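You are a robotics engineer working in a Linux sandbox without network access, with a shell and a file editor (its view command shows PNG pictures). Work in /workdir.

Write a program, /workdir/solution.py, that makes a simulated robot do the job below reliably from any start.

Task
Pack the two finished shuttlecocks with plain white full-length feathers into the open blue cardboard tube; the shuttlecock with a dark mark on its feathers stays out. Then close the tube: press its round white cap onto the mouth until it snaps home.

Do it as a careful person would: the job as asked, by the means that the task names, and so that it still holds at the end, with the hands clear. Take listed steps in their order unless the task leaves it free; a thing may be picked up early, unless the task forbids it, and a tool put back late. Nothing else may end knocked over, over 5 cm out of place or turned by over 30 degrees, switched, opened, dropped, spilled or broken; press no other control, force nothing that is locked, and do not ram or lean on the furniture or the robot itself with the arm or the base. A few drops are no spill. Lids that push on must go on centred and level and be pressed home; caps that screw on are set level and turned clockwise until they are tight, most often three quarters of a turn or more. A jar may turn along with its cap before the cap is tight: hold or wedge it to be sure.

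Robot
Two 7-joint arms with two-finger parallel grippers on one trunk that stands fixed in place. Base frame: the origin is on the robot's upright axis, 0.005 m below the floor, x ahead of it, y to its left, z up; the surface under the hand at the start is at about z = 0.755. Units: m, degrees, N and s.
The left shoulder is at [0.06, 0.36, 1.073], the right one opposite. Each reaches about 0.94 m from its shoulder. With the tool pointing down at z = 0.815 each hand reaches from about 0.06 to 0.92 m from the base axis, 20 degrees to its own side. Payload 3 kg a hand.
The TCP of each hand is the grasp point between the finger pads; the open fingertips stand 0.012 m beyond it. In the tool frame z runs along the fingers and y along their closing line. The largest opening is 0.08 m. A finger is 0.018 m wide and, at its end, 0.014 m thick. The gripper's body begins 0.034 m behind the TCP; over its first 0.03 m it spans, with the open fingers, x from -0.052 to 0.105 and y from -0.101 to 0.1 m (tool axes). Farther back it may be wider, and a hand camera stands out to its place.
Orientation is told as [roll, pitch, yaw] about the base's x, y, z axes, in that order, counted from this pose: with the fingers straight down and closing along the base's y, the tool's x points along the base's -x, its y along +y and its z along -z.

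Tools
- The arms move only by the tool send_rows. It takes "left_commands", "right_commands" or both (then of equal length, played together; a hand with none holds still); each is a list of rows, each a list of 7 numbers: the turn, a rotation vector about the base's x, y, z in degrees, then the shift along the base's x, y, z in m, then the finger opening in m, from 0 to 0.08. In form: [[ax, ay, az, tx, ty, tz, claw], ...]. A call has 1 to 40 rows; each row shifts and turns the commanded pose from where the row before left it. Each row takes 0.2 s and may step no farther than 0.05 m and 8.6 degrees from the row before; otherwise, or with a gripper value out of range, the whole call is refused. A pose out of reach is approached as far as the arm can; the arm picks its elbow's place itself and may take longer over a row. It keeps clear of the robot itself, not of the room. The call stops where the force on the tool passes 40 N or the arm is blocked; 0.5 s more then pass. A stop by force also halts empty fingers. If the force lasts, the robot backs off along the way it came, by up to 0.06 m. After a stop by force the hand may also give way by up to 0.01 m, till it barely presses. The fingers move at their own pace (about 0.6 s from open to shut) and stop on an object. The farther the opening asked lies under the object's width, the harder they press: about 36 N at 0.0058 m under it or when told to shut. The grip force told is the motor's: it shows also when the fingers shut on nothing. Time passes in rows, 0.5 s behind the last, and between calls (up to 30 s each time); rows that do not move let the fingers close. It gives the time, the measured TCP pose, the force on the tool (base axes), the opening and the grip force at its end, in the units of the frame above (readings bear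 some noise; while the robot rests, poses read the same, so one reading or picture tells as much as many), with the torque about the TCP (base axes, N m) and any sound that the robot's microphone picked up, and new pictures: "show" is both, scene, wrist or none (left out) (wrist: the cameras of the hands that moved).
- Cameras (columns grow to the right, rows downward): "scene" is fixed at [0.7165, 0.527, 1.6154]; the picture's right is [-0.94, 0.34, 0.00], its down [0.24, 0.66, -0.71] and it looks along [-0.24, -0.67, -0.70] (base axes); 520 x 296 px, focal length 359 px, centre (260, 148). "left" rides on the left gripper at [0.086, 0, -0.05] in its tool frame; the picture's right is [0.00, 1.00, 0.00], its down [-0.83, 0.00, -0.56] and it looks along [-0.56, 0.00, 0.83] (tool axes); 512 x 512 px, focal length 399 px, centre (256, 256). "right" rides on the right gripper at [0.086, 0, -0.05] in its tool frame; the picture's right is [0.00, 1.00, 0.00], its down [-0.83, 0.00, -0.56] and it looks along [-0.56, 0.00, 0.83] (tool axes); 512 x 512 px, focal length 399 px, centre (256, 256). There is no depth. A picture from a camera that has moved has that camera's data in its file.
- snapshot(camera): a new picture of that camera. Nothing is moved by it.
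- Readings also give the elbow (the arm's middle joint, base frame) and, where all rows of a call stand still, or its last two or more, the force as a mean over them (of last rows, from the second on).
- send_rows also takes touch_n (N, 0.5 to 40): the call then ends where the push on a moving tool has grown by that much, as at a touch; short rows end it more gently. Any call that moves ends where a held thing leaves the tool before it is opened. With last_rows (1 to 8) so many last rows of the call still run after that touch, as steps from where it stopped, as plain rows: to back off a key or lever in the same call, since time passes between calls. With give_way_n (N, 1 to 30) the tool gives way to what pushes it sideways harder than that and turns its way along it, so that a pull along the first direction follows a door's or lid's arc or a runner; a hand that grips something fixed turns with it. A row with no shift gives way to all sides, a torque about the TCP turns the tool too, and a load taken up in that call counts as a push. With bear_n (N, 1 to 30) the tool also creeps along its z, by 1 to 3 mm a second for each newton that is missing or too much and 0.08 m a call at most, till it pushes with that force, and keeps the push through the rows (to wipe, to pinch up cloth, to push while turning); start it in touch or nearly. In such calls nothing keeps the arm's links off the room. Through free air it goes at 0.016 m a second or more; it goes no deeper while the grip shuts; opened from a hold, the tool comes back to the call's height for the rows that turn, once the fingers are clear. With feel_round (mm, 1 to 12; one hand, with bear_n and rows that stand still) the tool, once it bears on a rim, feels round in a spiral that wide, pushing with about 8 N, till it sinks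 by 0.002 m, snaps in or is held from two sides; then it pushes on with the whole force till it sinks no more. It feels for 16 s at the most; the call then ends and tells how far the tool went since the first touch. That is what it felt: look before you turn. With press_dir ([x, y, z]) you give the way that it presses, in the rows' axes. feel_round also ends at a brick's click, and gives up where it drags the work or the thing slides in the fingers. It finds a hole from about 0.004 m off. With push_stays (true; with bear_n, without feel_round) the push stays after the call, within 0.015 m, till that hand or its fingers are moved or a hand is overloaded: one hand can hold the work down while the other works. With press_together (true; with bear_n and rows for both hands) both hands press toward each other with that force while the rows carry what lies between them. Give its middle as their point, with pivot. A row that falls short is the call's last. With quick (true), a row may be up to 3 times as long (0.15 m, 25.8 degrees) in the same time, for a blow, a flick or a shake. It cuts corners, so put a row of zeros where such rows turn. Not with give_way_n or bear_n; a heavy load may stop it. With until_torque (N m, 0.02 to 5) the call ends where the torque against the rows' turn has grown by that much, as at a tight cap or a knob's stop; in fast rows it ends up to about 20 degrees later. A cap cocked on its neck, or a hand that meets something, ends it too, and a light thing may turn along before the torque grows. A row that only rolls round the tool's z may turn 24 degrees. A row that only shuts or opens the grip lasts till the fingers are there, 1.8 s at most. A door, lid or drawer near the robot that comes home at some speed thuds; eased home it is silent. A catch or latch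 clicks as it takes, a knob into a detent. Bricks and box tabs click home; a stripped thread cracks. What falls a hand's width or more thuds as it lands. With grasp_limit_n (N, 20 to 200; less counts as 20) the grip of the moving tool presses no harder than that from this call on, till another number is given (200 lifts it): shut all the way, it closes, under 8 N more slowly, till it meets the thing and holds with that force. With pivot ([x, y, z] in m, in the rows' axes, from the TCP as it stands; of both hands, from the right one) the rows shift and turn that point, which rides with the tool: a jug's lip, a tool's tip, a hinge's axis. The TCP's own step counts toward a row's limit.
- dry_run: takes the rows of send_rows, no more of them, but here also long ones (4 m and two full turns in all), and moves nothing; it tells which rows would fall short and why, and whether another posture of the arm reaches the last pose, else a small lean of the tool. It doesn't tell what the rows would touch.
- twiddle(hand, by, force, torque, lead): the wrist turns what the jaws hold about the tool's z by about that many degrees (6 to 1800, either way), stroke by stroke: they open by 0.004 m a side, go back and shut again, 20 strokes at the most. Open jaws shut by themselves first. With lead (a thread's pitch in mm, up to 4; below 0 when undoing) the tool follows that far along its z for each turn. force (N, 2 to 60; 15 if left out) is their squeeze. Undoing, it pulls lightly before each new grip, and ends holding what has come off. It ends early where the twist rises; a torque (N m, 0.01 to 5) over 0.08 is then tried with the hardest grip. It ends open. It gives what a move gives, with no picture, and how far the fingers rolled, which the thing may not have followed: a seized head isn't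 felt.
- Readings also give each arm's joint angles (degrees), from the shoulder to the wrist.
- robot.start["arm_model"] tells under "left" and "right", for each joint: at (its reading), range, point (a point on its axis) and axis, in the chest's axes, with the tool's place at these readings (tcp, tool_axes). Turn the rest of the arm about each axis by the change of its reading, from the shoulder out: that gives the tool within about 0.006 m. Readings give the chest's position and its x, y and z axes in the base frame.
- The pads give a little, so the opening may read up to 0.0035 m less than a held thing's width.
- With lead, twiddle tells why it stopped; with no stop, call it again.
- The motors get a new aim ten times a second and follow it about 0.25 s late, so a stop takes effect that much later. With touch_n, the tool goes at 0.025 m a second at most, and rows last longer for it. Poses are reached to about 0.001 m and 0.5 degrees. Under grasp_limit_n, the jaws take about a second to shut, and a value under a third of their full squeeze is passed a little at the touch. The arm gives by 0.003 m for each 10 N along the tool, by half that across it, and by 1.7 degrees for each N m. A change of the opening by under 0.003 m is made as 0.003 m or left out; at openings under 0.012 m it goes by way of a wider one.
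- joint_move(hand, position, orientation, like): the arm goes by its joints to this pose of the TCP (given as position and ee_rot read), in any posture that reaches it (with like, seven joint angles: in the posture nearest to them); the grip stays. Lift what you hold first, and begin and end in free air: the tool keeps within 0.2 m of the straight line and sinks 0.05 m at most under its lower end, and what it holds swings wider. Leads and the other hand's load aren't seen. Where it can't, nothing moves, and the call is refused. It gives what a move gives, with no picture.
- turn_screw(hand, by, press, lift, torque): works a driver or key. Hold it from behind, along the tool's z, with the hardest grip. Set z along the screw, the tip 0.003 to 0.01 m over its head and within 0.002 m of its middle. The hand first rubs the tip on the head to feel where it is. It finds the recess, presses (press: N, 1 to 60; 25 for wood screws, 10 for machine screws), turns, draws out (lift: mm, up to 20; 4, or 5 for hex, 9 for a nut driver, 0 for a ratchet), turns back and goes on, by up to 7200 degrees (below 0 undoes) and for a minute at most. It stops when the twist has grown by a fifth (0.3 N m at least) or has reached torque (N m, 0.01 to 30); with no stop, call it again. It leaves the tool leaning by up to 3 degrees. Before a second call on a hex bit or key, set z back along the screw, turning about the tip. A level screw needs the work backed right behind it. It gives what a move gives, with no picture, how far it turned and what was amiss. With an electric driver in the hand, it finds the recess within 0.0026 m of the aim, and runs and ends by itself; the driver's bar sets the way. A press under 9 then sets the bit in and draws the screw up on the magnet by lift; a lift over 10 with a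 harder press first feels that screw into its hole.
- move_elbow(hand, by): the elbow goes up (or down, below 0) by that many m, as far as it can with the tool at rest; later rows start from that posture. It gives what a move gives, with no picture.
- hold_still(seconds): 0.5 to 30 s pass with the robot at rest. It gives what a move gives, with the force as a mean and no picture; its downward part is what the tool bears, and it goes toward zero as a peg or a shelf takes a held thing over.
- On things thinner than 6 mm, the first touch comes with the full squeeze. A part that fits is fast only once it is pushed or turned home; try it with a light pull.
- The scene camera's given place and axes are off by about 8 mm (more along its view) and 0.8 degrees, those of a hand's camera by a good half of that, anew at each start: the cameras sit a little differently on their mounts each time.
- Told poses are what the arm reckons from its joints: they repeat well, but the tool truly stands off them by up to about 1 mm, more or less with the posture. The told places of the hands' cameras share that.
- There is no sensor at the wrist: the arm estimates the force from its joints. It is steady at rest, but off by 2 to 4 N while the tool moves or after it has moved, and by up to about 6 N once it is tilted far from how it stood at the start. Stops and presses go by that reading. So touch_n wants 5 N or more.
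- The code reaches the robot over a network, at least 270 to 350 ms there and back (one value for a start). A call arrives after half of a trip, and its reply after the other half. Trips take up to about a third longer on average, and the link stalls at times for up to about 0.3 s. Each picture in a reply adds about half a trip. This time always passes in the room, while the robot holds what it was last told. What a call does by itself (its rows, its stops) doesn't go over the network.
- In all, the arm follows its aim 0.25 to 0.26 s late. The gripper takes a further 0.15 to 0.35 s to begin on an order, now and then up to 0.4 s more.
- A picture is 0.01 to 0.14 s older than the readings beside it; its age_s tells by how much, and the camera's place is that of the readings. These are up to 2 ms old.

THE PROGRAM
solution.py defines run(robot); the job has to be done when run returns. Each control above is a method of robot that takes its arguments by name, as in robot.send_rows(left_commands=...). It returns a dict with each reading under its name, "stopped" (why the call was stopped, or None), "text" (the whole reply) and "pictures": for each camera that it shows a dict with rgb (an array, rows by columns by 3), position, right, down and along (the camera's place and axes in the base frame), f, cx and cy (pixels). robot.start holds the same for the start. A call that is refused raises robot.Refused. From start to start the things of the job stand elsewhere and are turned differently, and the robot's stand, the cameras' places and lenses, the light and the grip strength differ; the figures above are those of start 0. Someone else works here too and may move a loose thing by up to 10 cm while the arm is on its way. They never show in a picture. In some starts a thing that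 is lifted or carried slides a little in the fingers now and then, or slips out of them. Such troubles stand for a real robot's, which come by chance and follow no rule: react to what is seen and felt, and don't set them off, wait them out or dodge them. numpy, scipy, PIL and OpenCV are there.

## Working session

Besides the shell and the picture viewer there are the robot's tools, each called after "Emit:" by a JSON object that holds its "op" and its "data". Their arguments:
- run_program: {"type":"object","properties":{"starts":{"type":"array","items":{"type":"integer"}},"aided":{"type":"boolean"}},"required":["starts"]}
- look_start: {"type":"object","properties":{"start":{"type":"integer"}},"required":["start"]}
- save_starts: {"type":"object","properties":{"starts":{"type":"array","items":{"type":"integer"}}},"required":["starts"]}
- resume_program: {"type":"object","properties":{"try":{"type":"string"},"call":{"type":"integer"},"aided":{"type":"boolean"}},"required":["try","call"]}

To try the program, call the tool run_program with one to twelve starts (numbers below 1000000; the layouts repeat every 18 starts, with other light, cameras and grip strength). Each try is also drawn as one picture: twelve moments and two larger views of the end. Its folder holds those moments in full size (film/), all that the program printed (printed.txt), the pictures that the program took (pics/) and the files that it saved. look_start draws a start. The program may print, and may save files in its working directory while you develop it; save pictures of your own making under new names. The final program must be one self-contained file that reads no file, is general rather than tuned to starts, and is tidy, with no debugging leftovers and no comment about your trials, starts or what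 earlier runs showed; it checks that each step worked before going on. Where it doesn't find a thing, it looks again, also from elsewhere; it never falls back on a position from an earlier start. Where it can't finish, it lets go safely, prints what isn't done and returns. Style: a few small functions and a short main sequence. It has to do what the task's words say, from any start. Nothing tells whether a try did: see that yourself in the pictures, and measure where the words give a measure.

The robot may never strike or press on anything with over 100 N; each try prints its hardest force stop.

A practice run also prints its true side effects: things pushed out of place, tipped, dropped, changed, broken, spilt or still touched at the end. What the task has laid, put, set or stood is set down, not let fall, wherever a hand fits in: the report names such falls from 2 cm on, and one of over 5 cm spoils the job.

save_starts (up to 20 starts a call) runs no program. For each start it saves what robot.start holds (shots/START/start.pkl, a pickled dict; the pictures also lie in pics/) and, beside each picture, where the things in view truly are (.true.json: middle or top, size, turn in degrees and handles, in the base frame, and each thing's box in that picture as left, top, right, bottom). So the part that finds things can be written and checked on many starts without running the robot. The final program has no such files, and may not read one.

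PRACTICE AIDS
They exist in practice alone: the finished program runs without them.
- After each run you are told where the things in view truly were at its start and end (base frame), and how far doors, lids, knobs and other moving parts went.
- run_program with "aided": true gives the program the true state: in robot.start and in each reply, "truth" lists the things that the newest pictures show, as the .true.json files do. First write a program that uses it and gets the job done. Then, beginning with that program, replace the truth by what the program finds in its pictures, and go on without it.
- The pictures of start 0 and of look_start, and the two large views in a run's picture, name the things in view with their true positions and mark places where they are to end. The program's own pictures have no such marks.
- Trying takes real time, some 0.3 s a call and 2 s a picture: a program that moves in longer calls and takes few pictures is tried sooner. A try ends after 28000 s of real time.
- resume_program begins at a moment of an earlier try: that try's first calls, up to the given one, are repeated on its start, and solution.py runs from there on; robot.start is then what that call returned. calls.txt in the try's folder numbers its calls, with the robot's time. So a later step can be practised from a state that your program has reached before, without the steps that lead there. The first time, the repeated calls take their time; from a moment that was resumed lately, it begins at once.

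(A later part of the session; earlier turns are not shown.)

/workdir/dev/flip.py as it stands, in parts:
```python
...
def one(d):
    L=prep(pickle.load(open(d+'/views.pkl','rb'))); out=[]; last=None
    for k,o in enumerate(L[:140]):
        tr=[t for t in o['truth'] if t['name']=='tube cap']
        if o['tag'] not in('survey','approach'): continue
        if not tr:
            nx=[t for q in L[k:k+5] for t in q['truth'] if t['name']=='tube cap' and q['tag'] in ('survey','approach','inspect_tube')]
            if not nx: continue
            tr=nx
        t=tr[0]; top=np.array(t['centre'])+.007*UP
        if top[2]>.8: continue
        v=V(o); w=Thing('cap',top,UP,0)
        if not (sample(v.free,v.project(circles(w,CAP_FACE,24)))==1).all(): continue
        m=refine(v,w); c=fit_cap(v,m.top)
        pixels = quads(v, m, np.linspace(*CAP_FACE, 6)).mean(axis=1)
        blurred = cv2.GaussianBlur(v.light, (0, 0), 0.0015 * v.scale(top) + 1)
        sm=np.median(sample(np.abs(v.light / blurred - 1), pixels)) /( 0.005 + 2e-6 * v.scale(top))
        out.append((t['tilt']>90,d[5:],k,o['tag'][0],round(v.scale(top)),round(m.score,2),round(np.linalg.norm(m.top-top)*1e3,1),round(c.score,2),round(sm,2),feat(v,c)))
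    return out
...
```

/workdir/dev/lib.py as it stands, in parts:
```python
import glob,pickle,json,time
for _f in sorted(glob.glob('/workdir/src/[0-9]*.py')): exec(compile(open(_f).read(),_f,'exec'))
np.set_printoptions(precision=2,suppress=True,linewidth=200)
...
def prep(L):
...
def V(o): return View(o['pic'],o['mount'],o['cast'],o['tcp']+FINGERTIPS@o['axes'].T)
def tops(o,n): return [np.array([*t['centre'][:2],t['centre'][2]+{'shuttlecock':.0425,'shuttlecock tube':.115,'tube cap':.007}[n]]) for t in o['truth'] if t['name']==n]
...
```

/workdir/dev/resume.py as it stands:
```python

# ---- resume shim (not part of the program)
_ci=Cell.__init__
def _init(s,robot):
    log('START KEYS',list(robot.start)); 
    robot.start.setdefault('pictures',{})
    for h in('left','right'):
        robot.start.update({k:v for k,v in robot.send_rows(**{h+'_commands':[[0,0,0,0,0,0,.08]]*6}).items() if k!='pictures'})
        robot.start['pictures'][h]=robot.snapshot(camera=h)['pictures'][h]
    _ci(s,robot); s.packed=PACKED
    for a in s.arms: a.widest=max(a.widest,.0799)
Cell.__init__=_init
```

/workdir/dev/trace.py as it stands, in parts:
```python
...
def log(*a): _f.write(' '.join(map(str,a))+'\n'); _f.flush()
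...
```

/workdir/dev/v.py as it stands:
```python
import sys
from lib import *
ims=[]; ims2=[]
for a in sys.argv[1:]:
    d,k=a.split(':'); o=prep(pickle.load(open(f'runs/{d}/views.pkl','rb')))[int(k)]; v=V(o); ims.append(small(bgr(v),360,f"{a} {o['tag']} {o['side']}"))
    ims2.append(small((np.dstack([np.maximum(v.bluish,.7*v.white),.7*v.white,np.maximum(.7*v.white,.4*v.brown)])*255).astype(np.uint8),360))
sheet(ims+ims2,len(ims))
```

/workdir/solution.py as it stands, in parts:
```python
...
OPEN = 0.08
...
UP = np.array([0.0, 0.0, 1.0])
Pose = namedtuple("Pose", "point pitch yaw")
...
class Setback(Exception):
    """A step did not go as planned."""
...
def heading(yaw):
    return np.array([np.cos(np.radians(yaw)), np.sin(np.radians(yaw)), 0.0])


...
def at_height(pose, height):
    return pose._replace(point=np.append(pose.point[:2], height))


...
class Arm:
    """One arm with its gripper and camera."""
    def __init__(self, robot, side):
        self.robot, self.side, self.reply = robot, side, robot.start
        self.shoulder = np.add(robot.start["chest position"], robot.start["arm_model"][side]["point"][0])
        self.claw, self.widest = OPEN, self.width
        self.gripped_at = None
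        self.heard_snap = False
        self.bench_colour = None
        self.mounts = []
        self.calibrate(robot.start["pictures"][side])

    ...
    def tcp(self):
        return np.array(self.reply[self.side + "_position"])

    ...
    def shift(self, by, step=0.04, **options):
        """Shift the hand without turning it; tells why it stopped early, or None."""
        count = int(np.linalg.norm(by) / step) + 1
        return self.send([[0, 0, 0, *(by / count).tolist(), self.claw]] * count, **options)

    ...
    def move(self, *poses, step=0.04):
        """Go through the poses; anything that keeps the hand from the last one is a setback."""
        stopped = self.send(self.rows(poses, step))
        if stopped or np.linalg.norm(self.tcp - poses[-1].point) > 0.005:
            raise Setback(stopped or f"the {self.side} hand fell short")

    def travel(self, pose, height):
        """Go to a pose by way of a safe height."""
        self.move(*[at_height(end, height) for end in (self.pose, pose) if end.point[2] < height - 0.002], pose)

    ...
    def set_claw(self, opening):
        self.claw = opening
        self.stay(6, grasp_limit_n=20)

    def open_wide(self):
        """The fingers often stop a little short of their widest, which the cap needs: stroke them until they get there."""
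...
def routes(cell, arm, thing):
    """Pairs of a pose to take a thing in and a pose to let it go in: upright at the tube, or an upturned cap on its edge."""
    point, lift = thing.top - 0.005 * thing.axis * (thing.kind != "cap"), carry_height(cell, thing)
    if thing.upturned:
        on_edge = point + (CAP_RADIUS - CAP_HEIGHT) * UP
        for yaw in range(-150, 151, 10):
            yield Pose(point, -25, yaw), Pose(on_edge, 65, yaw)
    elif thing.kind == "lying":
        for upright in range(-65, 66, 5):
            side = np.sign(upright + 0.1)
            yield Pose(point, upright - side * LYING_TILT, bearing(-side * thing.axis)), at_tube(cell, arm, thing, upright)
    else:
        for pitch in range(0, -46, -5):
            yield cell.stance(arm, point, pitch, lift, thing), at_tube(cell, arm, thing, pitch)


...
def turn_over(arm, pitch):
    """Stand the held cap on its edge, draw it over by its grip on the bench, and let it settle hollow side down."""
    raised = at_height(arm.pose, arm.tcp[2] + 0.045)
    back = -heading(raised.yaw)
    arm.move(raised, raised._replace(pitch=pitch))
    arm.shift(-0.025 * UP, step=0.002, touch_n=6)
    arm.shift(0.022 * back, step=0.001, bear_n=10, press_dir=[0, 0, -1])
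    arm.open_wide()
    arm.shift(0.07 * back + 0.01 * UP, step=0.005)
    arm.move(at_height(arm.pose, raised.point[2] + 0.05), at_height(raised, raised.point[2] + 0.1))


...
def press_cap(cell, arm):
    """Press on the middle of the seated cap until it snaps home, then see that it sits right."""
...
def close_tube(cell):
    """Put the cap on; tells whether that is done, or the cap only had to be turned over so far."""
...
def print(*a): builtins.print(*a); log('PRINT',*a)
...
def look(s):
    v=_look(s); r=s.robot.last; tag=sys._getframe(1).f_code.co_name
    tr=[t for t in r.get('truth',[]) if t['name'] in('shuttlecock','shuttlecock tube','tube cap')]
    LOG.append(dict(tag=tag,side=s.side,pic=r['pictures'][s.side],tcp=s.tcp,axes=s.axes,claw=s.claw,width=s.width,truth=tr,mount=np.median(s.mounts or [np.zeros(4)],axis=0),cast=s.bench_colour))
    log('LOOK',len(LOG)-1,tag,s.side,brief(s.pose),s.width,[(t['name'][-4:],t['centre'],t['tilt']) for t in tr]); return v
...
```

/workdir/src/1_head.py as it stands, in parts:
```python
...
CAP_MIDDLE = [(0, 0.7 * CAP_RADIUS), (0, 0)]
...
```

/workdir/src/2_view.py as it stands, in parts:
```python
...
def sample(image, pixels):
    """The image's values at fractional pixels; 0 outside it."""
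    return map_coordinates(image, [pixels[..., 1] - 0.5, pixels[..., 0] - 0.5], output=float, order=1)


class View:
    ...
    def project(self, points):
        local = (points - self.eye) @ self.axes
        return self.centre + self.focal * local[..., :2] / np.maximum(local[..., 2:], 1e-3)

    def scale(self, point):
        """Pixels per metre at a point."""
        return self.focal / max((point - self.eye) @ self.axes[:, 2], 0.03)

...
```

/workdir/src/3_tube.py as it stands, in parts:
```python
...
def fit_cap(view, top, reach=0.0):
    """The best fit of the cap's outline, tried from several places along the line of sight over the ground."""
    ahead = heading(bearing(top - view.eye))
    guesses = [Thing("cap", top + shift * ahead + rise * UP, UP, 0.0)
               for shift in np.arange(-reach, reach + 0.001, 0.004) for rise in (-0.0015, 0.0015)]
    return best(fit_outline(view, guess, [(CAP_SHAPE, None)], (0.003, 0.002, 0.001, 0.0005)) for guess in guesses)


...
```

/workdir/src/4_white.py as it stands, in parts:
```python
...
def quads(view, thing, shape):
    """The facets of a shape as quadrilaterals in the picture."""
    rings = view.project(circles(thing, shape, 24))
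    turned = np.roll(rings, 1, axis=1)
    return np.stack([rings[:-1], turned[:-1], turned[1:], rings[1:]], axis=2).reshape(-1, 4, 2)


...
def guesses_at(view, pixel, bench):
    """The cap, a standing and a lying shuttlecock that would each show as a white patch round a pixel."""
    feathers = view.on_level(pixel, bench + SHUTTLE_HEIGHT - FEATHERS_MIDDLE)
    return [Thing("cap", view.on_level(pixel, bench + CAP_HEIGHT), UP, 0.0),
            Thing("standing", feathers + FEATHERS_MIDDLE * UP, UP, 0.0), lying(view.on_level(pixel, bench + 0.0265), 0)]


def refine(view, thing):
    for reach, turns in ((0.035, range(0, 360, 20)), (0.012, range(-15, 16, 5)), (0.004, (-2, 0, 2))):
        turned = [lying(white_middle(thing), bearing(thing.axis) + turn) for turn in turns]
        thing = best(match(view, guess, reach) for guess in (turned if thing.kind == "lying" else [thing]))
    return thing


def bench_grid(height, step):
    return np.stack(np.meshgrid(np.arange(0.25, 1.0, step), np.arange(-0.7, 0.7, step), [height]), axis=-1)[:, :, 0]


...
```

```bash
cd /workdir && cat > dev/l.sh <<'E'
#!/bin/bash
# short log: run, from line, to line
sed -n "${2:-1},${3:-60}p" runs/$1/log.txt | grep -v -E "find_fixtures|fit_tube|tube_has_moved -> False" | sed -E "s/\('(cock|tube)', \[[^]]*\], [0-9]+\),? ?//g; s/; the commanded pose is now the measured one//" | cut -c1-210
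E
chmod +x dev/l.sh; dev/l.sh 029_start245 1 60; head -90 runs/029_start245/calls.txt | tail -5; ls runs/029_start245/film
```

```text
START KEYS ['stopped', 'text', 't', 'left_position', 'left_ee_rot', 'left_wrist_force', 'left_mean force', 'left_ft_torque', 'left_width', 'left_grasp_force', 'left_joint angles', 'left_elbow', 'right_position'
LOOK 0 survey left P([500.2, 130.3, 1219.5],12,0) 0.0796 []
LOOK 1 survey right P([500.4, -130.2, 1220.4],12,-0) 0.08 []
LOOK 2 inspect_tube right P([747.6, 38.6, 1081.3],-30,31) 0.08 []
   see_tube -> [<tube [792.3, 60.0, 985.2] ax[-0.01, -0.0] 0.99>, None, True]
   find_things -> [<cap [536.8, -98.3, 769.2] ax[0.0, 0.0] 0.74>]
   find_things -> [<cap [536.8, -99.8, 769.2] ax[0.0, 0.0] 0.91>]
   survey -> [<cap [536.8, -99.8, 769.2] ax[0.0, 0.0] 0.91>]
   seating -> [[-0.2555 -0.1598  0.    ], -0.2300]
None dry_run ['every row is in reach']
   plan -> [left, P([536.8, -99.8, 769.2],-10,-34), -10]
LOOK 3 approach right P([418.9, -488.7, 1198.7],-10,50) 0.08 []
LOOK 4 approach left P([524.2, -93.0, 852.6],-10,-34) 0.0796 []
   find_things -> [<cap [540.7, -100.0, 769.2] ax[0.0, 0.0] 0.71>]
None dry_run ['every row is in reach']
   plan -> [right, P([540.7, -100.0, 769.2],-25,10), 65]
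LOOK 5 approach left P([419.7, 489.8, 1200.9],-10,-50) 0.0796 []
LOOK 6 approach right P([505.6, -106.1, 845.7],-25,10) 0.08 []
   find_things -> [<cap [537.6, -102.5, 769.2] ax[0.0, 0.0] 0.76>]
   approach -> [right, <cap [537.6, -102.5, 769.2] ax[0.0, 0.0] 0.76>, P([537.6, -102.5, 769.2],-25,10), 65]
LOOK 7 take_cap right P([508.5, -107.5, 772.6],-25,10) 0.08 []
LOOK 8 take_cap right P([538.0, -102.0, 774.1],-25,10) 0.08 [(' cap', [0.538, -0.102, 0.762], 180)]
199.6 send_rows ["stopped in row 9 (right hand): the force on the tool changed by as much as was asked; the commanded pose now lies on the row's line, as far along as the tool got"]
209.9 send_rows ["stopped in row 13 (right hand): the force on the tool changed by as much as was asked; the commanded pose now lies on the row's line, as far along as the tool got"]
LOOK 9 survey right P([500.0, -129.2, 1219.6],12,0) 0.08 []
LOOK 10 survey left P([499.9, 130.7, 1219.9],12,-0) 0.0796 []
LOOK 11 inspect_tube left P([766.7, 77.5, 1090.1],-15,-21) 0.0796 []
   see_tube -> [<tube [792.2, 64.4, 987.1] ax[-0.0, 0.0] 1.00>, None, True]
   find_things -> [<cap [486.7, -109.6, 771.1] ax[0.0, 0.0] 0.90>]
   find_things -> [<cap [485.1, -104.6, 771.1] ax[0.0, 0.0] 0.76>]
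   survey -> [<cap [486.7, -109.6, 771.1] ax[0.0, 0.0] 0.90>]
   seating -> [[-0.3055 -0.174   0.    ], -0.2300]
None dry_run ['every row is in reach']
   plan -> [right, P([486.7, -109.6, 771.1],-25,30), 65]
LOOK 12 approach left P([420.7, 488.9, 1199.2],-10,-50) 0.0796 [(' cap', [0.486, -0.11, 0.762], 180)]
LOOK 13 approach right P([455.8, -127.9, 848.0],-25,30) 0.08 [(' cap', [0.486, -0.11, 0.762], 180)]
   find_things -> []
PRINT Setback: a thing is no longer where it was seen
LOOK 14 survey right P([499.1, -129.7, 1220.6],12,0) 0.08 []
LOOK 15 survey left P([497.7, 131.6, 1221.5],12,0) 0.0796 []
LOOK 16 inspect_tube left P([768.8, 74.8, 1092.8],-15,-22) 0.0796 []
   see_tube -> [<tube [792.3, 64.5, 987.3] ax[-0.0, -0.0] 0.99>, None, True]
   find_things -> []
   find_things -> [<cap [485.0, -104.3, 771.3] ax[0.0, 0.0] 0.73>]
LOOK 17 survey left P([600.5, 328.5, 1159.4],5,-25) 0.0796 []
LOOK 18 survey right P([599.0, -330.8, 1160.3],5,25) 0.08 []
   find_things -> []
86 176.3 s send_rows
87 176.6 s dry_run
88 179.8 s send_rows
89 180.2 s snapshot
90 182.4 s send_rows
00_0s.png
01_40s.png
02_77s.png
03_115s.png
04_169s.png
05_247s.png
06_350s.png
07_489s.png
08_674s.png
09_794s.png
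10_929s.png
11_1067s.png
```

```bash
cd /workdir && grep -n -E " (19[0-9]|20[0-9]|21[0-9]|22[0-9])\.[0-9] s" runs/029_start245/calls.txt | tr '\n' ';'; cat > dev/x_flip.py <<'E'

def run(robot):
    np.set_printoptions(precision=1,suppress=True)
    robot.start['pictures']={h:robot.snapshot(camera=h)['pictures'][h] for h in('left','right')}
    L,R=Arm(robot,'left'),Arm(robot,'right'); R.claw=0.0594; R.widest=.0799
    L.travel(Pose(np.array([.54,.09,.87]),-30,-90),1.1)
    ims=[]
    def shot(n):
        r=robot.snapshot(camera='left'); im=np.ascontiguousarray(r['pictures']['left']['rgb'][::-1,::-1,::-1]); cv2.putText(im,n,(5,20),0,.7,(0,0,255),2); ims.append(cv2.resize(im,(400,400)))
        print(n,R.tcp*1e3,R.reply['right_ee_rot'],R.width,R.reply['right_wrist_force'],[(t['centre'],t['tilt']) for t in r['truth'] if t['name']=='tube cap'])
    arm=R
    shot('gripped')
    raised = at_height(arm.pose, arm.tcp[2] + 0.045)
    back = -heading(raised.yaw)
    arm.move(raised, raised._replace(pitch=65)); shot('raised')
    print(arm.shift(-0.025 * UP, step=0.002, touch_n=6)); shot('touch')
    print(arm.shift(0.011 * back, step=0.001, bear_n=10, press_dir=[0, 0, -1])); shot('drag1')
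    print(arm.shift(0.011 * back, step=0.001, bear_n=10, press_dir=[0, 0, -1])); shot('drag2')
    arm.open_wide(); shot('open')
    arm.shift(0.02 * back + 0.003 * UP, step=0.005); shot('back1')
    arm.shift(0.05 * back + 0.007 * UP, step=0.005); shot('back2')
    cv2.imwrite('side.png',np.vstack([np.hstack(ims[:4]),np.hstack(ims[4:8])]))
E
cat src/*.py dev/x_flip.py > solution.py
```

```text
94:94 191.0 s send_rows;95:95 191.4 s snapshot;96:96 193.3 s send_rows;97:97 195.8 s send_rows;98:98 196.2 s snapshot;99:99 199.6 s send_rows;100:100 201.8 s send_rows;101:101 206.5 s send_rows;102:102 209.9 s send_rows;103:103 215.4 s send_rows;104:104 217.8 s send_rows;105:105 221.7 s send_rows;106:106 225.7 s send_rows;107:107 229.5 s send_rows;108:108 229.8 s snapshot;
```

Emit:
{"op": "resume_program", "data": {"try": "029_start245", "call": 100, "aided": true}}

```text
start 245: the program ran to its end; ended at 233 s after 18 calls; force stops 0; side effects: none; picture: runs/030_start245/film.png
truly, at the start (base frame, m): shuttlecock middle [0.575, 0.201, 0.797], turned -56.0 degrees; shuttlecock tube middle [0.792, 0.061, 0.87], turned -125.0 degrees; shuttlecock middle [0.446, 0.012, 0.797], turned 171.0 degrees
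truly, at the end (base frame, m): 
gripped [ 537.7 -102.3  770. ] [0.0, -25.2, 10.3] 0.0782 [-0.1, 0.6, 1.0] [([0.538, -0.102, 0.762], 180)]
raised [ 538.2 -102.4  815.2] [-0.3, 65.3, 9.7] 0.0782 [-1.8, -0.9, -0.6] [([0.53, -0.103, 0.814], 90)]
stopped in row 13 (right hand): the force on the tool changed by as much as was asked; the commanded pose now lies on the row's line, as far along as the tool got
touch [ 538.2 -101.6  794.9] [-0.4, 65.2, 9.7] 0.0782 [-1.5, -0.2, 0.9] [([0.53, -0.103, 0.794], 90)]
None
drag1 [ 528.6 -104.4  794.4] [-0.5, 65.0, 9.6] 0.078 [0.6, -1.1, 7.3] [([0.52, -0.105, 0.795], 103)]
None
drag2 [ 517.1 -107.   791.1] [-0.8, 65.0, 9.4] 0.0778 [-0.3, -0.4, 7.2] [([0.508, -0.108, 0.792], 121)]
open [ 517.  -107.   791.1] [-0.8, 65.0, 9.4] 0.08 [-1.2, 0.5, 0.0] [([0.492, -0.109, 0.762], 180)]
back1 [ 496.9 -109.8  791.2] [-0.7, 65.0, 9.4] 0.08 [-0.9, -0.2, -0.4] [([0.492, -0.109, 0.762], 180)]
back2 [ 447.2 -118.7  797.8] [-0.7, 65.0, 9.4] 0.08 [-1.5, 0.8, -0.1] []
```

View /workdir/runs/030_start245/side.png

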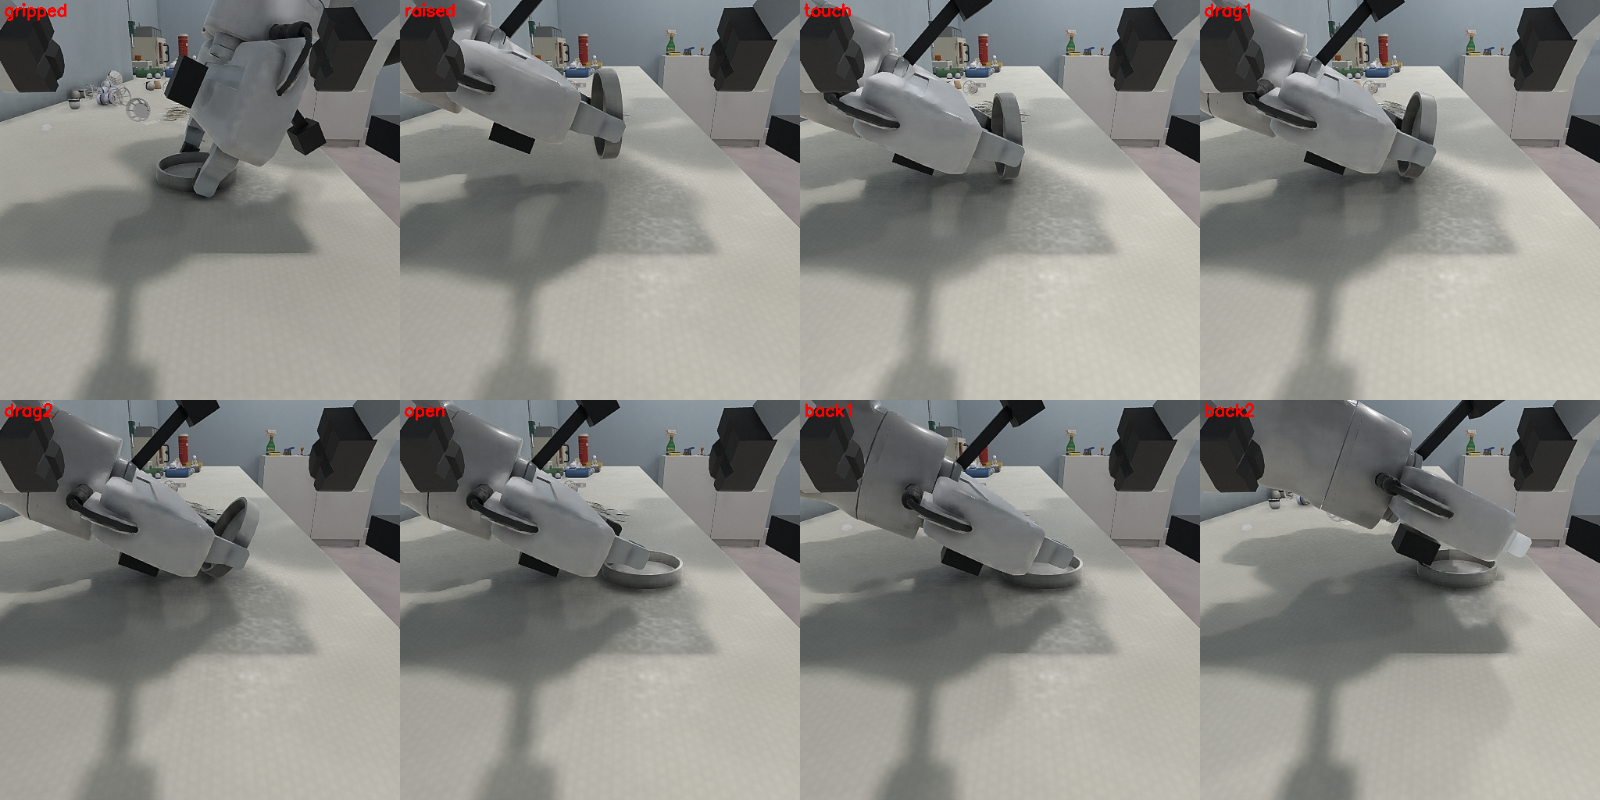

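```bash
cd /workdir && sed -i 's/np.linspace(\*CAP_FACE, 6)/np.linspace(*CAP_MIDDLE, 6)/' dev/flip.py && python3 dev/flip.py 'runs/029_start245' | head -40; python3 dev/v.py 029_start245:13 029_start245:14 029_start245:17 029_start245:18
```

```text
True 029_start245 10 s 794 0.76 4.2 0.79 0.5 [1.02 1.08 1.14]
True 029_start245 15 s 791 0.74 4.4 0.89 0.45 [1.02 1.07 1.11]
True 029_start245 20 s 886 0.77 5.7 0.89 0.45 [0.79 1.12 1.22]
True 029_start245 21 s 684 0.7 6.7 0.84 1.41 [0.82 0.99 1.12]
True 029_start245 26 a 2435 0.73 4.3 0.72 0.44 [0.64 0.76 0.85]
True 029_start245 27 a 532 0.65 9.9 0.89 2.42 [0.75 0.92 1.1 ]
True 029_start245 28 a 2585 0.85 1.6 0.78 0.78 [0.59 0.69 0.93]
0
```

View /workdir/dev/m.png

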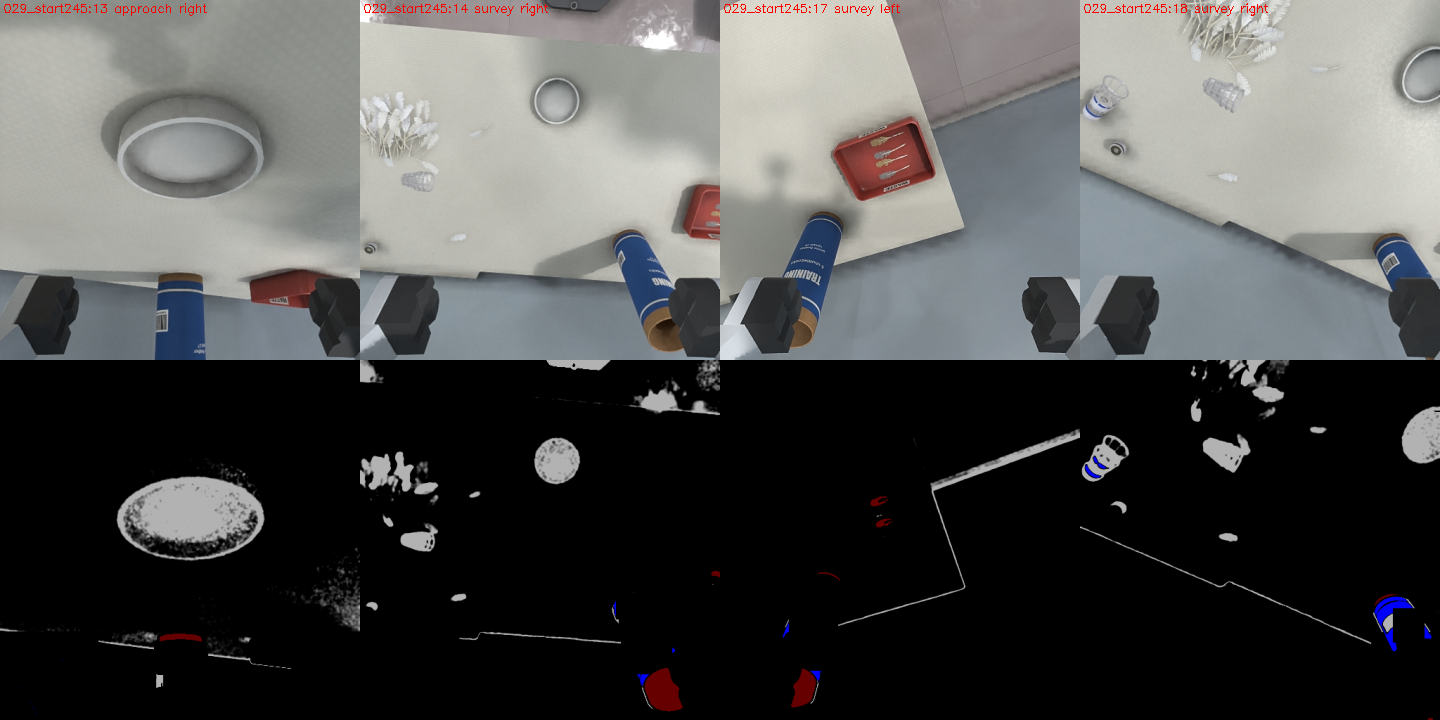

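```bash
cd /workdir && sed -i 's/)))==1).all()/)))>.99).all()/' dev/flip.py dev/e.py && python3 dev/flip.py 'runs/029_start245' 'runs/024_start24[18]' 'runs/025_start245' | awk '{print $2,$3,$4,$5,"m",$6,$7,"fit",$8,"sm",$9,$10,$11,$12}' | sort -k11 -n | tail -42
```

```text
029_start245 20 s 886 m 0.77 5.7 fit 0.89 sm 0.45 [0.79 1.12 1.22]
024_start248 31 a 2385 m 0.76 0.6 fit 0.72 sm 0.48 [0.65 0.69 0.73]
029_start245 19 s 901 m 0.86 2.1 fit 0.9 sm 0.49 [0.82 0.96 1.18]
025_start245 137 s 763 m 0.76 4.0 fit 0.82 sm 0.5 [0.99 1.06 1.12]
029_start245 10 s 794 m 0.76 4.2 fit 0.79 sm 0.5 [1.02 1.08 1.14]
024_start241 25 a 2519 m 0.78 0.8 fit 0.68 sm 0.51 [0.67 0.78 0.98]
024_start241 56 a 2626 m 0.71 0.0 fit 0.92 sm 0.55 [0.56 0.66 0.69]
025_start245 138 s 768 m 0.91 1.3 fit 0.89 sm 0.58 [0.86 1.05 1.15]
024_start241 46 a 2631 m 0.71 0.9 fit 0.64 sm 0.6 [0.59 0.67 0.85]
024_start248 26 s 807 m 0.79 2.5 fit 0.66 sm 0.61 [0.6 0.66 0.69]
024_start248 29 s 818 m 0.84 2.9 fit 0.72 sm 0.61 [0.83 0.95 1.2
024_start248 89 s 779 m 0.83 1.8 fit 0.76 sm 0.61 [0.64 0.73 0.94]
024_start241 110 s 715 m 0.75 3.3 fit 0.89 sm 0.65 [0.73 0.84 1.06]
024_start241 43 s 735 m 0.78 2.1 fit 0.8 sm 0.65 [0.83 1.05 1.15]
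024_start241 22 s 745 m 0.82 2.8 fit 0.84 sm 0.66 [0.85 1.06 1.12]
024_start248 90 s 806 m 0.81 1.8 fit 0.63 sm 0.66 [0.56 0.61 0.65]
024_start241 39 s 935 m 0.87 1.5 fit 0.88 sm 0.68 [0.8 1.03 1.1
024_start241 52 s 718 m 0.77 3.2 fit 0.83 sm 0.72 [0.77 1.07 1.16]
024_start248 21 s 686 m 0.82 1.3 fit 0.89 sm 0.72 [0.62 0.76 1.09]
024_start241 53 s 701 m 0.62 6.8 fit 0.71 sm 0.73 [0.84 0.91 1.05]
024_start241 111 s 701 m 0.68 5.2 fit 0.68 sm 0.74 [0.83 0.98 1.07]
024_start241 117 s 700 m 0.71 4.9 fit 0.86 sm 0.76 [0.91 1.02 1.09]
024_start241 118 s 714 m 0.75 2.1 fit 0.89 sm 0.76 [0.77 0.87 1.1
029_start245 28 a 2585 m 0.85 1.6 fit 0.78 sm 0.78 [0.59 0.69 0.93]
024_start248 25 s 777 m 0.84 1.4 fit 0.77 sm 0.8 [0.62 0.72 0.96]
024_start248 86 s 692 m 0.71 3.0 fit 0.84 sm 0.8 [0.94 1.07 1.1
024_start248 22 s 693 m 0.7 2.3 fit 0.9 sm 0.83 [0.85 1.06 1.1
024_start241 35 s 873 m 0.8 1.4 fit 0.84 sm 0.88 [0.79 0.91 1.11]
024_start248 85 s 686 m 0.85 2.2 fit 0.78 sm 0.88 [0.57 0.72 1.09]
029_start245 13 a 2564 m 0.77 0.8 fit 0.57 sm 1.01 [0.7 0.78 0.89]
029_start245 25 a 635 m 0.85 3.3 fit 0.84 sm 1.07 [0.82 0.96 1.21]
029_start245 21 s 684 m 0.7 6.7 fit 0.84 sm 1.41 [0.82 0.99 1.12]
024_start248 92 a 476 m 0.64 6.1 fit 0.86 sm 1.58 [0.88 0.96 1.13]
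024_start241 113 a 574 m 0.69 7.7 fit 0.7 sm 1.6 [0.81 1.03 1.3
029_start245 12 a 533 m 0.71 7.4 fit 0.82 sm 1.79 [0.84 0.98 1.15]
024_start248 30 a 477 m 0.59 6.6 fit 0.84 sm 1.82 [0.83 0.96 1.06]
024_start241 24 a 471 m 0.55 8.4 fit 0.9 sm 1.83 [0.84 0.9 1.09]
024_start241 55 a 460 m 0.51 4.4 fit 0.9 sm 1.83 [0.85 0.89 1.16]
024_start241 45 a 469 m 0.58 3.8 fit 0.88 sm 2.03 [0.85 0.88 1.14]
024_start241 120 a 574 m 0.71 4.9 fit 0.74 sm 2.13 [0.82 1. 1.28]
029_start245 27 a 532 m 0.65 9.9 fit 0.89 sm 2.42 [0.75 0.92 1.1
024_start248 28 s 646 m 0.15 41.8 fit 0.55 sm 3.02 [0.96 0.99 1.06]
```

```bash
cd /workdir && cat > dev/capfeat.py <<'E'
import sys
import lib
from lib import *
from multiprocessing import Pool
cv2.setNumThreads(1)
def one(d):
    L=prep(pickle.load(open(d+'/views.pkl','rb'))); out=[]
    T=[tops(o,'shuttlecock tube') for o in L if tops(o,'shuttlecock tube')][0][0]; bench=T[2]-.23
    for k,o in enumerate(L[:36]):
        if o['tag'] not in('survey','approach') or (o['tag']=='approach' and o['tcp'][2]>1.1): continue
        caps=[t for q in L[max(0,k-20):k+20] for t in q['truth'] if t['name']=='tube cap']
        v=V(o)
        pixels = v.project(bench_grid(bench + 0.04, 0.004)); white = sample(v.white, pixels)
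        spots = gaussian_filter(white, 4) - gaussian_filter(white, 14)
        for seed in pixels[(spots == maximum_filter(spots, 17)) & (spots > 0.2)]:
            m=refine(v,guesses_at(v,seed,bench)[0])
            px = quads(v, m, np.linspace(*CAP_MIDDLE, 6)).mean(axis=1)
            if m.score<.55 or sample(v.free&~v.blue,px).mean()<.85 or m.top[0]<.37: continue
            c=fit_cap(v,m.top)
            blurred = cv2.GaussianBlur(v.light, (0, 0), 0.0015 * v.scale(m.top) + 1)
            sm=np.percentile(sample(np.abs(v.light / blurred - 1), px),[50,25]) /( 0.005 + 2e-6 * v.scale(m.top))
            tr=[t for t in caps if np.linalg.norm(np.array(t['centre'])-m.top)<.02]
            out.append(('false' if not tr else 'flip' if tr[0]['tilt']>90 else 'cap',d[5:],k,o['tag'][0],m.score,c.score,*sm,m.top))
    return out
ds=[d for p in sys.argv[1:] for d in sorted(glob.glob(p))]
with Pool(2) as P: R=sum(P.map(one,ds),[])
for n in('cap','flip','false'):
  for t in 'sa':
    a=np.array([r[4:8] for r in R if r[0]==n and r[3]==t]).reshape(-1,4); 
    if len(a): print(n,t,len(a),*np.percentile(a,[0,5,50,95,100],axis=0).T)
for r in R:
    if r[0]=='false' and r[5]>.5 and r[6]<2: print(*r[:4],np.array(r[4:8]),r[8])
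E
time python3 dev/capfeat.py 'runs/029_start245' 'runs/024_*' 'runs/019_*' 'runs/021_*'
```

```text
cap s 247 [0.72 0.89 0.94 0.96 0.97] [0.57 0.76 1.   1.   1.  ] [0.08 0.09 0.19 0.43 0.85] [0.04 0.06 0.12 0.24 0.51]
cap a 54 [0.57 0.72 0.96 0.98 0.98] [0.67 0.78 0.94 0.98 1.  ] [0.1  0.11 0.25 0.57 0.86] [0.05 0.06 0.14 0.25 0.33]
flip s 19 [0.63 0.69 0.81 0.9  0.9 ] [0.56 0.61 0.86 0.93 0.94] [0.43 0.46 0.61 0.98 1.6 ] [0.16 0.16 0.3  0.55 1.05]
flip a 8 [0.63 0.65 0.75 0.83 0.85] [0.58 0.61 0.74 0.78 0.79] [0.43 0.44 0.66 0.93 1.  ] [0.21 0.21 0.3  0.43 0.44]
false s 125 [0.55 0.55 0.58 0.64 0.67] [0.26 0.53 0.64 0.74 0.78] [0.69 0.96 2.74 5.73 7.73] [0.35 0.56 1.59 2.9  3.94]
false a 1 [0.55 0.55 0.55 0.55 0.55] [0.4 0.4 0.4 0.4 0.4] [0.81 0.81 0.81 0.81 0.81] [0.4 0.4 0.4 0.4 0.4]
false 024_start235 1 s [0.57 0.75 0.98 0.59] [ 0.82 -0.15  0.77]
false 024_start235 7 s [0.56 0.71 1.04 0.66] [ 0.82 -0.15  0.77]
false 024_start235 8 s [0.59 0.66 0.98 0.55] [ 0.83 -0.19  0.77]
false 024_start240 1 s [0.61 0.72 1.87 1.14] [ 0.53 -0.08  0.76]
false 024_start240 1 s [0.57 0.65 1.96 1.28] [0.74 0.14 0.76]
false 024_start242 0 s [0.56 0.71 1.37 0.94] [0.66 0.12 0.76]
false 024_start250 0 s [0.56 0.71 0.92 0.53] [ 0.79 -0.09  0.76]
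false 024_start250 7 s [0.57 0.73 1.1  0.72] [ 0.79 -0.09  0.76]
false 019_start198 1 s [0.6  0.7  1.84 0.92] [ 0.59 -0.02  0.76]
false 019_start199 1 s [0.56 0.67 1.09 0.61] [ 0.83 -0.15  0.77]
false 019_start199 7 s [0.56 0.68 0.88 0.52] [ 0.83 -0.15  0.77]
false 019_start202 8 s [0.55 0.74 1.43 0.83] [0.62 0.12 0.76]
false 019_start203 1 s [0.57 0.69 1.71 1.04] [ 0.46 -0.09  0.77]
false 019_start204 1 s [0.55 0.62 1.96 1.02] [0.74 0.14 0.77]
false 019_start208 0 s [0.56 0.59 1.84 1.14] [0.74 0.34 0.77]
false 019_start214 0 s [0.59 0.69 0.93 0.59] [ 0.8  -0.09  0.76]
false 019_start214 7 s [0.57 0.66 1.05 0.73] [ 0.8  -0.09  0.76]
false 021_start217 0 s [0.56 0.64 0.69 0.35] [ 0.82 -0.19  0.76]
false 021_start217 1 s [0.56 0.68 0.96 0.54] [ 0.83 -0.15  0.76]
false 021_start217 6 s [0.58 0.7  0.75 0.45] [ 0.82 -0.19  0.76]
false 021_start217 13 s [0.57 0.64 0.85 0.54] [ 0.82 -0.19  0.76]
false 021_start218 0 s [0.58 0.64 1.85 1.19] [0.43 0.27 0.76]
false 021_start220 0 s [0.55 0.7  1.71 1.06] [0.62 0.12 0.76]
false 021_start220 6 s [0.55 0.7  1.87 1.24] [0.62 0.12 0.76]
false 021_start220 8 s [0.57 0.78 1.64 1.02] [0.62 0.12 0.76]
false 021_start222 1 s [0.62 0.62 1.74 0.99] [ 0.53 -0.07  0.77]
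false 021_start222 5 s [0.56 0.59 1.92 0.93] [0.74 0.14 0.77]
false 021_start222 18 s [0.56 0.68 1.71 1.  ] [0.74 0.14 0.77]
false 021_start222 31 s [0.56 0.63 1.89 0.92] [0.74 0.15 0.77]
false 021_start228 1 s [0.59 0.59 1.8  1.22] [ 0.59 -0.07  0.76]
false 021_start228 13 s [0.6  0.61 1.21 0.75] [ 0.67 -0.03  0.76]
real	0m38.553s
user	1m8.490s
sys	0m1.253s
```

```bash
cd /workdir && cat > dev/ed.py <<'E'
def sub(f,a,b):
    f='/workdir/src/'+{1:'1_head',2:'2_view',3:'3_tube',4:'4_white',6:'6_arm',7:'7_cell'}[f]+'.py'
    s=open(f).read(); assert s.count(a)==1,(f,a,s.count(a)); open(f,'w').write(s.replace(a,b))
E
cd dev && python3 - <<'E'
from ed import sub
sub(4,'''    smooth = np.median(sample(np.abs(view.light / blurred - 1), pixels)) < 0.005 + 2e-6 * view.scale(thing.top)
    if thing.kind == "cap":
        return smooth and fit_cap(view, thing.top).score > 0.6''','''    roughness = np.median(sample(np.abs(view.light / blurred - 1), pixels)) / (0.005 + 2e-6 * view.scale(thing.top))
    if thing.kind == "cap":
        return thing.score > 0.5 + 0.15 * roughness and fit_cap(view, thing.top).score > 0.5''')
sub(4,'return not smooth and not marked','return roughness > 1 and not marked')
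sub(7,'back = -heading(raised.yaw)','back = heading(raised.yaw)')
sub(7,'''    """Put the cap on; tells whether that is done, or the cap only had to be turned over so far."""
''','')
sub(7,'''            turn_over(arm, pitch)
            return False
''','''            turn_over(arm, pitch)
            raise Setback("the cap lay hollow side up and had to be turned over")
''')
sub(7,'''    press_cap(cell, arm)
    return True
''','''    press_cap(cell, arm)
''')
sub(7,'''    return close_tube(cell)
''','''    close_tube(cell)
    return True
''')
E
cd .. && sed -i 's/back = -heading/back = heading/' dev/x_flip.py && cat src/*.py dev/x_flip.py > solution.py
```

```text
(no output)
```

Emit:
{"op": "resume_program", "data": {"try": "029_start245", "call": 100, "aided": true}}

```text
start 245: the program crashed; ended at 211 s after 5 calls; force stops 0; side effects: none; picture: runs/031_start245/film.png
truly, at the start (base frame, m): shuttlecock middle [0.575, 0.201, 0.797], turned -56.0 degrees; shuttlecock tube middle [0.792, 0.061, 0.87], turned -125.0 degrees; shuttlecock middle [0.446, 0.012, 0.797], turned 171.0 degrees
truly, at the end (base frame, m): 
gripped [ 537.7 -102.3  770. ] [0.0, -25.2, 10.3] 0.0782 [-0.1, 0.6, 1.0] [([0.538, -0.102, 0.762], 180)]
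Traceback (most recent call last):
  File "solution.py", line 1031, in run
    arm.move(raised, raised._replace(pitch=65)); shot('raised')
    ~~~~~~~~^^^^^^^^^^^^^^^^^^^^^^^^^^^^^^^^^^^
  File "solution.py", line 567, in move
    raise Setback(stopped or f"the {self.side} hand fell short")
<run_path>.Setback: stopped in row 11 (right hand): the held thing left the tool; the commanded pose is now the measured one
```

View /workdir/runs/031_start245/side.png

```text
The path /workdir/runs/031_start245/side.png does not exist. Please provide a valid path.
```

Emit:
{"op": "resume_program", "data": {"try": "029_start245", "call": 100, "aided": true}}

```text
start 245: the program ran to its end; ended at 231 s after 18 calls; force stops 0; side effects: none; picture: runs/032_start245/film.png
truly, at the start (base frame, m): shuttlecock middle [0.575, 0.201, 0.797], turned -56.0 degrees; shuttlecock tube middle [0.792, 0.061, 0.87], turned -125.0 degrees; shuttlecock middle [0.446, 0.012, 0.797], turned 171.0 degrees
truly, at the end (base frame, m): shuttlecock tube middle [0.792, 0.061, 0.87], turned -125.0 degrees; tube cap middle [0.447, -0.131, 0.762], turned 9.0 degrees; feather middle [0.543, -0.252, 0.757], turned -58.0 degrees; spoilt feather middle [0.672, 0.263, 0.761], turned -94.0 degrees; spoilt feather middle [0.696, 0.257, 0.761], turned -91.0 degrees; waste tray middle [0.704, 0.246, 0.772], turned -94.0 degrees; feather middle [0.576, -0.355, 0.757], turned 138.0 degrees; spoilt feather middle [0.713, 0.252, 0.761], turned -94.0 degrees; feather middle [0.546, -0.361, 0.762], turned 117.0 degrees; feather middle [0.52, -0.351, 0.757], turned 174.0 degrees; feather middle [0.571, -0.367, 0.758], turned 131.0 degrees; feather middle [0.544, -0.371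, 0.764], turned 116.0 degrees; spoilt feather middle [0.736, 0.246, 0.761], turned -91.0 degrees; feather middle [0.55, -0.369, 0.759], turned 172.0 degrees; feather middle [0.549, -0.384, 0.762], turned 138.0 degrees; feather middle [0.561, -0.385, 0.758], turned 167.0 degrees
gripped [ 537.7 -102.3  770. ] [0.0, -25.2, 10.3] 0.0782 [-0.1, 0.6, 1.0] [([0.538, -0.102, 0.762], 180)]
raised [ 537.8 -102.2  814.9] [0.0, 65.3, 10.1] 0.0782 [-1.3, -1.1, -1.1] [([0.53, -0.103, 0.814], 89)]
stopped in row 13 (right hand): the force on the tool changed by as much as was asked; the commanded pose now lies on the row's line, as far along as the tool got
touch [ 538.2 -102.3  794.8] [0.0, 65.2, 10.1] 0.0782 [-1.2, -1.7, 1.2] [([0.53, -0.103, 0.794], 90)]
None
drag1 [ 548.3 -101.   794.8] [-0.7, 65.5, 9.5] 0.078 [-4.0, -3.5, 8.5] [([0.54, -0.102, 0.795], 76)]
None
drag2 [559.6 -98.2 792.3] [-0.7, 65.4, 9.7] 0.078 [-1.4, -3.0, 7.7] [([0.55, -0.099, 0.793], 61)]
open [559.5 -98.1 792.2] [-0.6, 65.4, 9.8] 0.08 [-2.0, -0.3, 0.6] [([0.447, -0.131, 0.762], 180)]
back1 [562.5 -97.1 790.6] [-0.5, 65.1, 9.9] 0.08 [-2.9, -1.5, 0.8] [([0.447, -0.131, 0.762], 180)]
back2 [562.4 -97.2 790.3] [-0.4, 65.2, 9.9] 0.08 [-2.8, -1.5, 0.9] [([0.447, -0.131, 0.762], 180)]
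```

View /workdir/runs/032_start245/side.png

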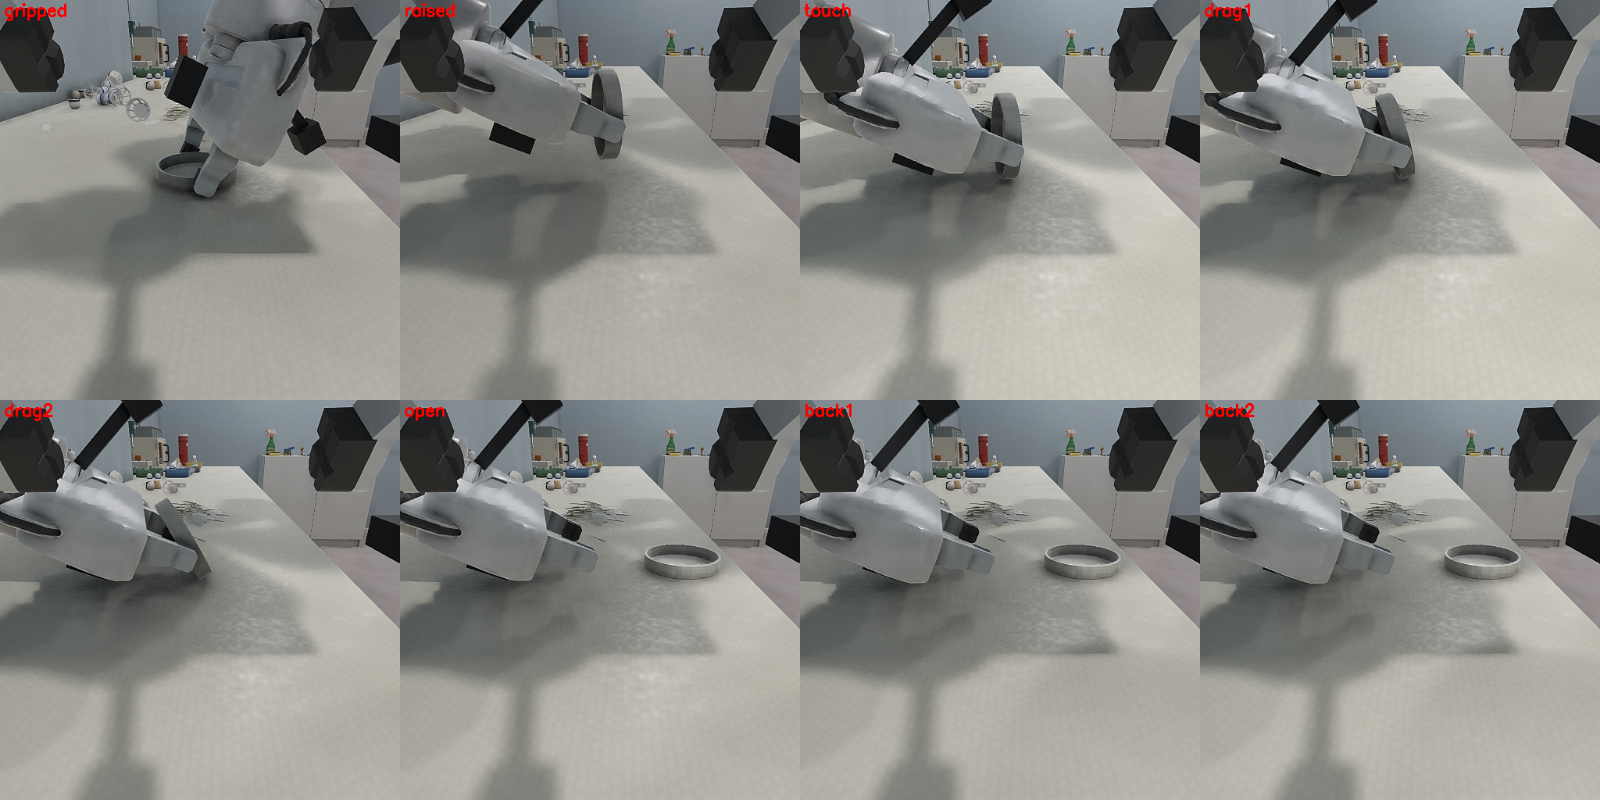

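```bash
cd /workdir && python3 - <<'E'
s=open('dev/x_flip.py').read()
a=s.index("    print(arm.shift(0.011 * back"); b=s.index("    cv2.imwrite")
s=s[:a]+'''    print(arm.shift(0.017 * back, step=0.001, bear_n=10, press_dir=[0, 0, -1])); shot('drag1')
    arm.shift(0.003*UP); shot('unload')
    arm.open_wide(); shot('open')
    arm.shift(0.025 * UP, step=0.005); shot('back1')
    arm.shift(0.05 * UP, step=0.005); shot('back2')
'''+s[b:]
open('dev/x_flip.py','w').write(s)
E
cat src/*.py dev/x_flip.py > solution.py
```

```text
(no output)
```

Emit:
{"op": "resume_program", "data": {"try": "029_start245", "call": 100, "aided": true}}

```text
start 245: the program ran to its end; ended at 232 s after 18 calls; force stops 0; side effects: none; picture: runs/033_start245/film.png
truly, at the start (base frame, m): shuttlecock middle [0.575, 0.201, 0.797], turned -56.0 degrees; shuttlecock tube middle [0.792, 0.061, 0.87], turned -125.0 degrees; shuttlecock middle [0.446, 0.012, 0.797], turned 171.0 degrees
truly, at the end (base frame, m): shuttlecock tube middle [0.792, 0.061, 0.87], turned -125.0 degrees; tube cap middle [0.562, -0.091, 0.762], turned -134.0 degrees; feather middle [0.543, -0.252, 0.757], turned -58.0 degrees; spoilt feather middle [0.672, 0.263, 0.761], turned -94.0 degrees; spoilt feather middle [0.696, 0.257, 0.761], turned -91.0 degrees; waste tray middle [0.704, 0.246, 0.772], turned -94.0 degrees; spoilt feather middle [0.713, 0.252, 0.761], turned -94.0 degrees; spoilt feather middle [0.736, 0.246, 0.761], turned -91.0 degrees; feather middle [0.576, -0.355, 0.757], turned 138.0 degrees; feather middle [0.546, -0.361, 0.762], turned 117.0 degrees; feather middle [0.52, -0.351, 0.757], turned 174.0 degrees; feather middle [0.571, -0.367, 0.758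], turned 131.0 degrees; feather middle [0.544, -0.371, 0.764], turned 116.0 degrees; feather middle [0.55, -0.369, 0.759], turned 172.0 degrees; feather middle [0.608, -0.371, 0.756], turned 56.0 degrees; feather middle [0.549, -0.384, 0.762], turned 138.0 degrees
gripped [ 537.7 -102.3  770. ] [0.0, -25.2, 10.3] 0.0782 [-0.1, 0.6, 1.0] [([0.538, -0.102, 0.762], 180)]
raised [ 538.  -102.3  815.3] [-0.3, 65.3, 9.7] 0.0782 [-1.8, -0.9, -0.6] [([0.53, -0.103, 0.814], 90)]
stopped in row 13 (right hand): the force on the tool changed by as much as was asked; the commanded pose now lies on the row's line, as far along as the tool got
touch [ 538.  -101.7  794.8] [-0.4, 65.2, 9.7] 0.0782 [-1.5, -0.2, 0.9] [([0.53, -0.103, 0.794], 90)]
None
drag1 [554.2 -99.4 793.7] [-1.2, 65.5, 9.1] 0.078 [-0.6, -4.6, 9.2] [([0.545, -0.1, 0.794], 68)]
unload [553.8 -98.8 793.9] [0.0, 65.2, 10.3] 0.078 [-1.4, -1.8, 1.7] [([0.545, -0.1, 0.794], 68)]
open [553.8 -98.7 793. ] [0.1, 65.2, 10.3] 0.08 [-1.1, -0.1, -0.7] [([0.552, -0.099, 0.792], 58)]
back1 [554.1 -98.1 818.6] [0.0, 65.2, 10.3] 0.08 [-1.9, -0.8, 0.2] [([0.562, -0.091, 0.762], 0)]
back2 [553.9 -97.9 867.6] [0.1, 65.2, 10.3] 0.08 [-2.1, -1.1, 0.0] [([0.562, -0.091, 0.762], 0)]
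```

```bash
cd /workdir/dev && python3 - <<'E'
from ed import sub
sub(7,'''    back = heading(raised.yaw)
''','')
sub(7,'''    arm.shift(0.022 * back, step=0.001, bear_n=10, press_dir=[0, 0, -1])
    arm.open_wide()
    arm.shift(0.07 * back + 0.01 * UP, step=0.005)
    arm.move(at_height(arm.pose, raised.point[2] + 0.05), at_height(raised, raised.point[2] + 0.1))
''','''    arm.shift(0.017 * heading(raised.yaw), step=0.001, bear_n=10, press_dir=[0, 0, -1])
    arm.shift(0.003 * UP)
    arm.set_claw(OPEN)
    arm.shift(0.06 * UP, step=0.005)
    arm.move(at_height(raised, raised.point[2] + 0.1))
''')
sub(7,'''    """Stand the held cap on its edge, draw it over by its grip on the bench, and let it settle hollow side down."""''','''    """Stand the held cap on its edge, lean it past the upright against the bench, and let it settle hollow side down."""''')
sub(7,'Pose(on_edge, 65, yaw)','Pose(on_edge + 0.02 * heading(yaw), 65, yaw)')
E
cd .. && (cat src/*.py dev/trace.py dev/resume.py; echo "PACKED=2") > solution.py
```

```text
(no output)
```

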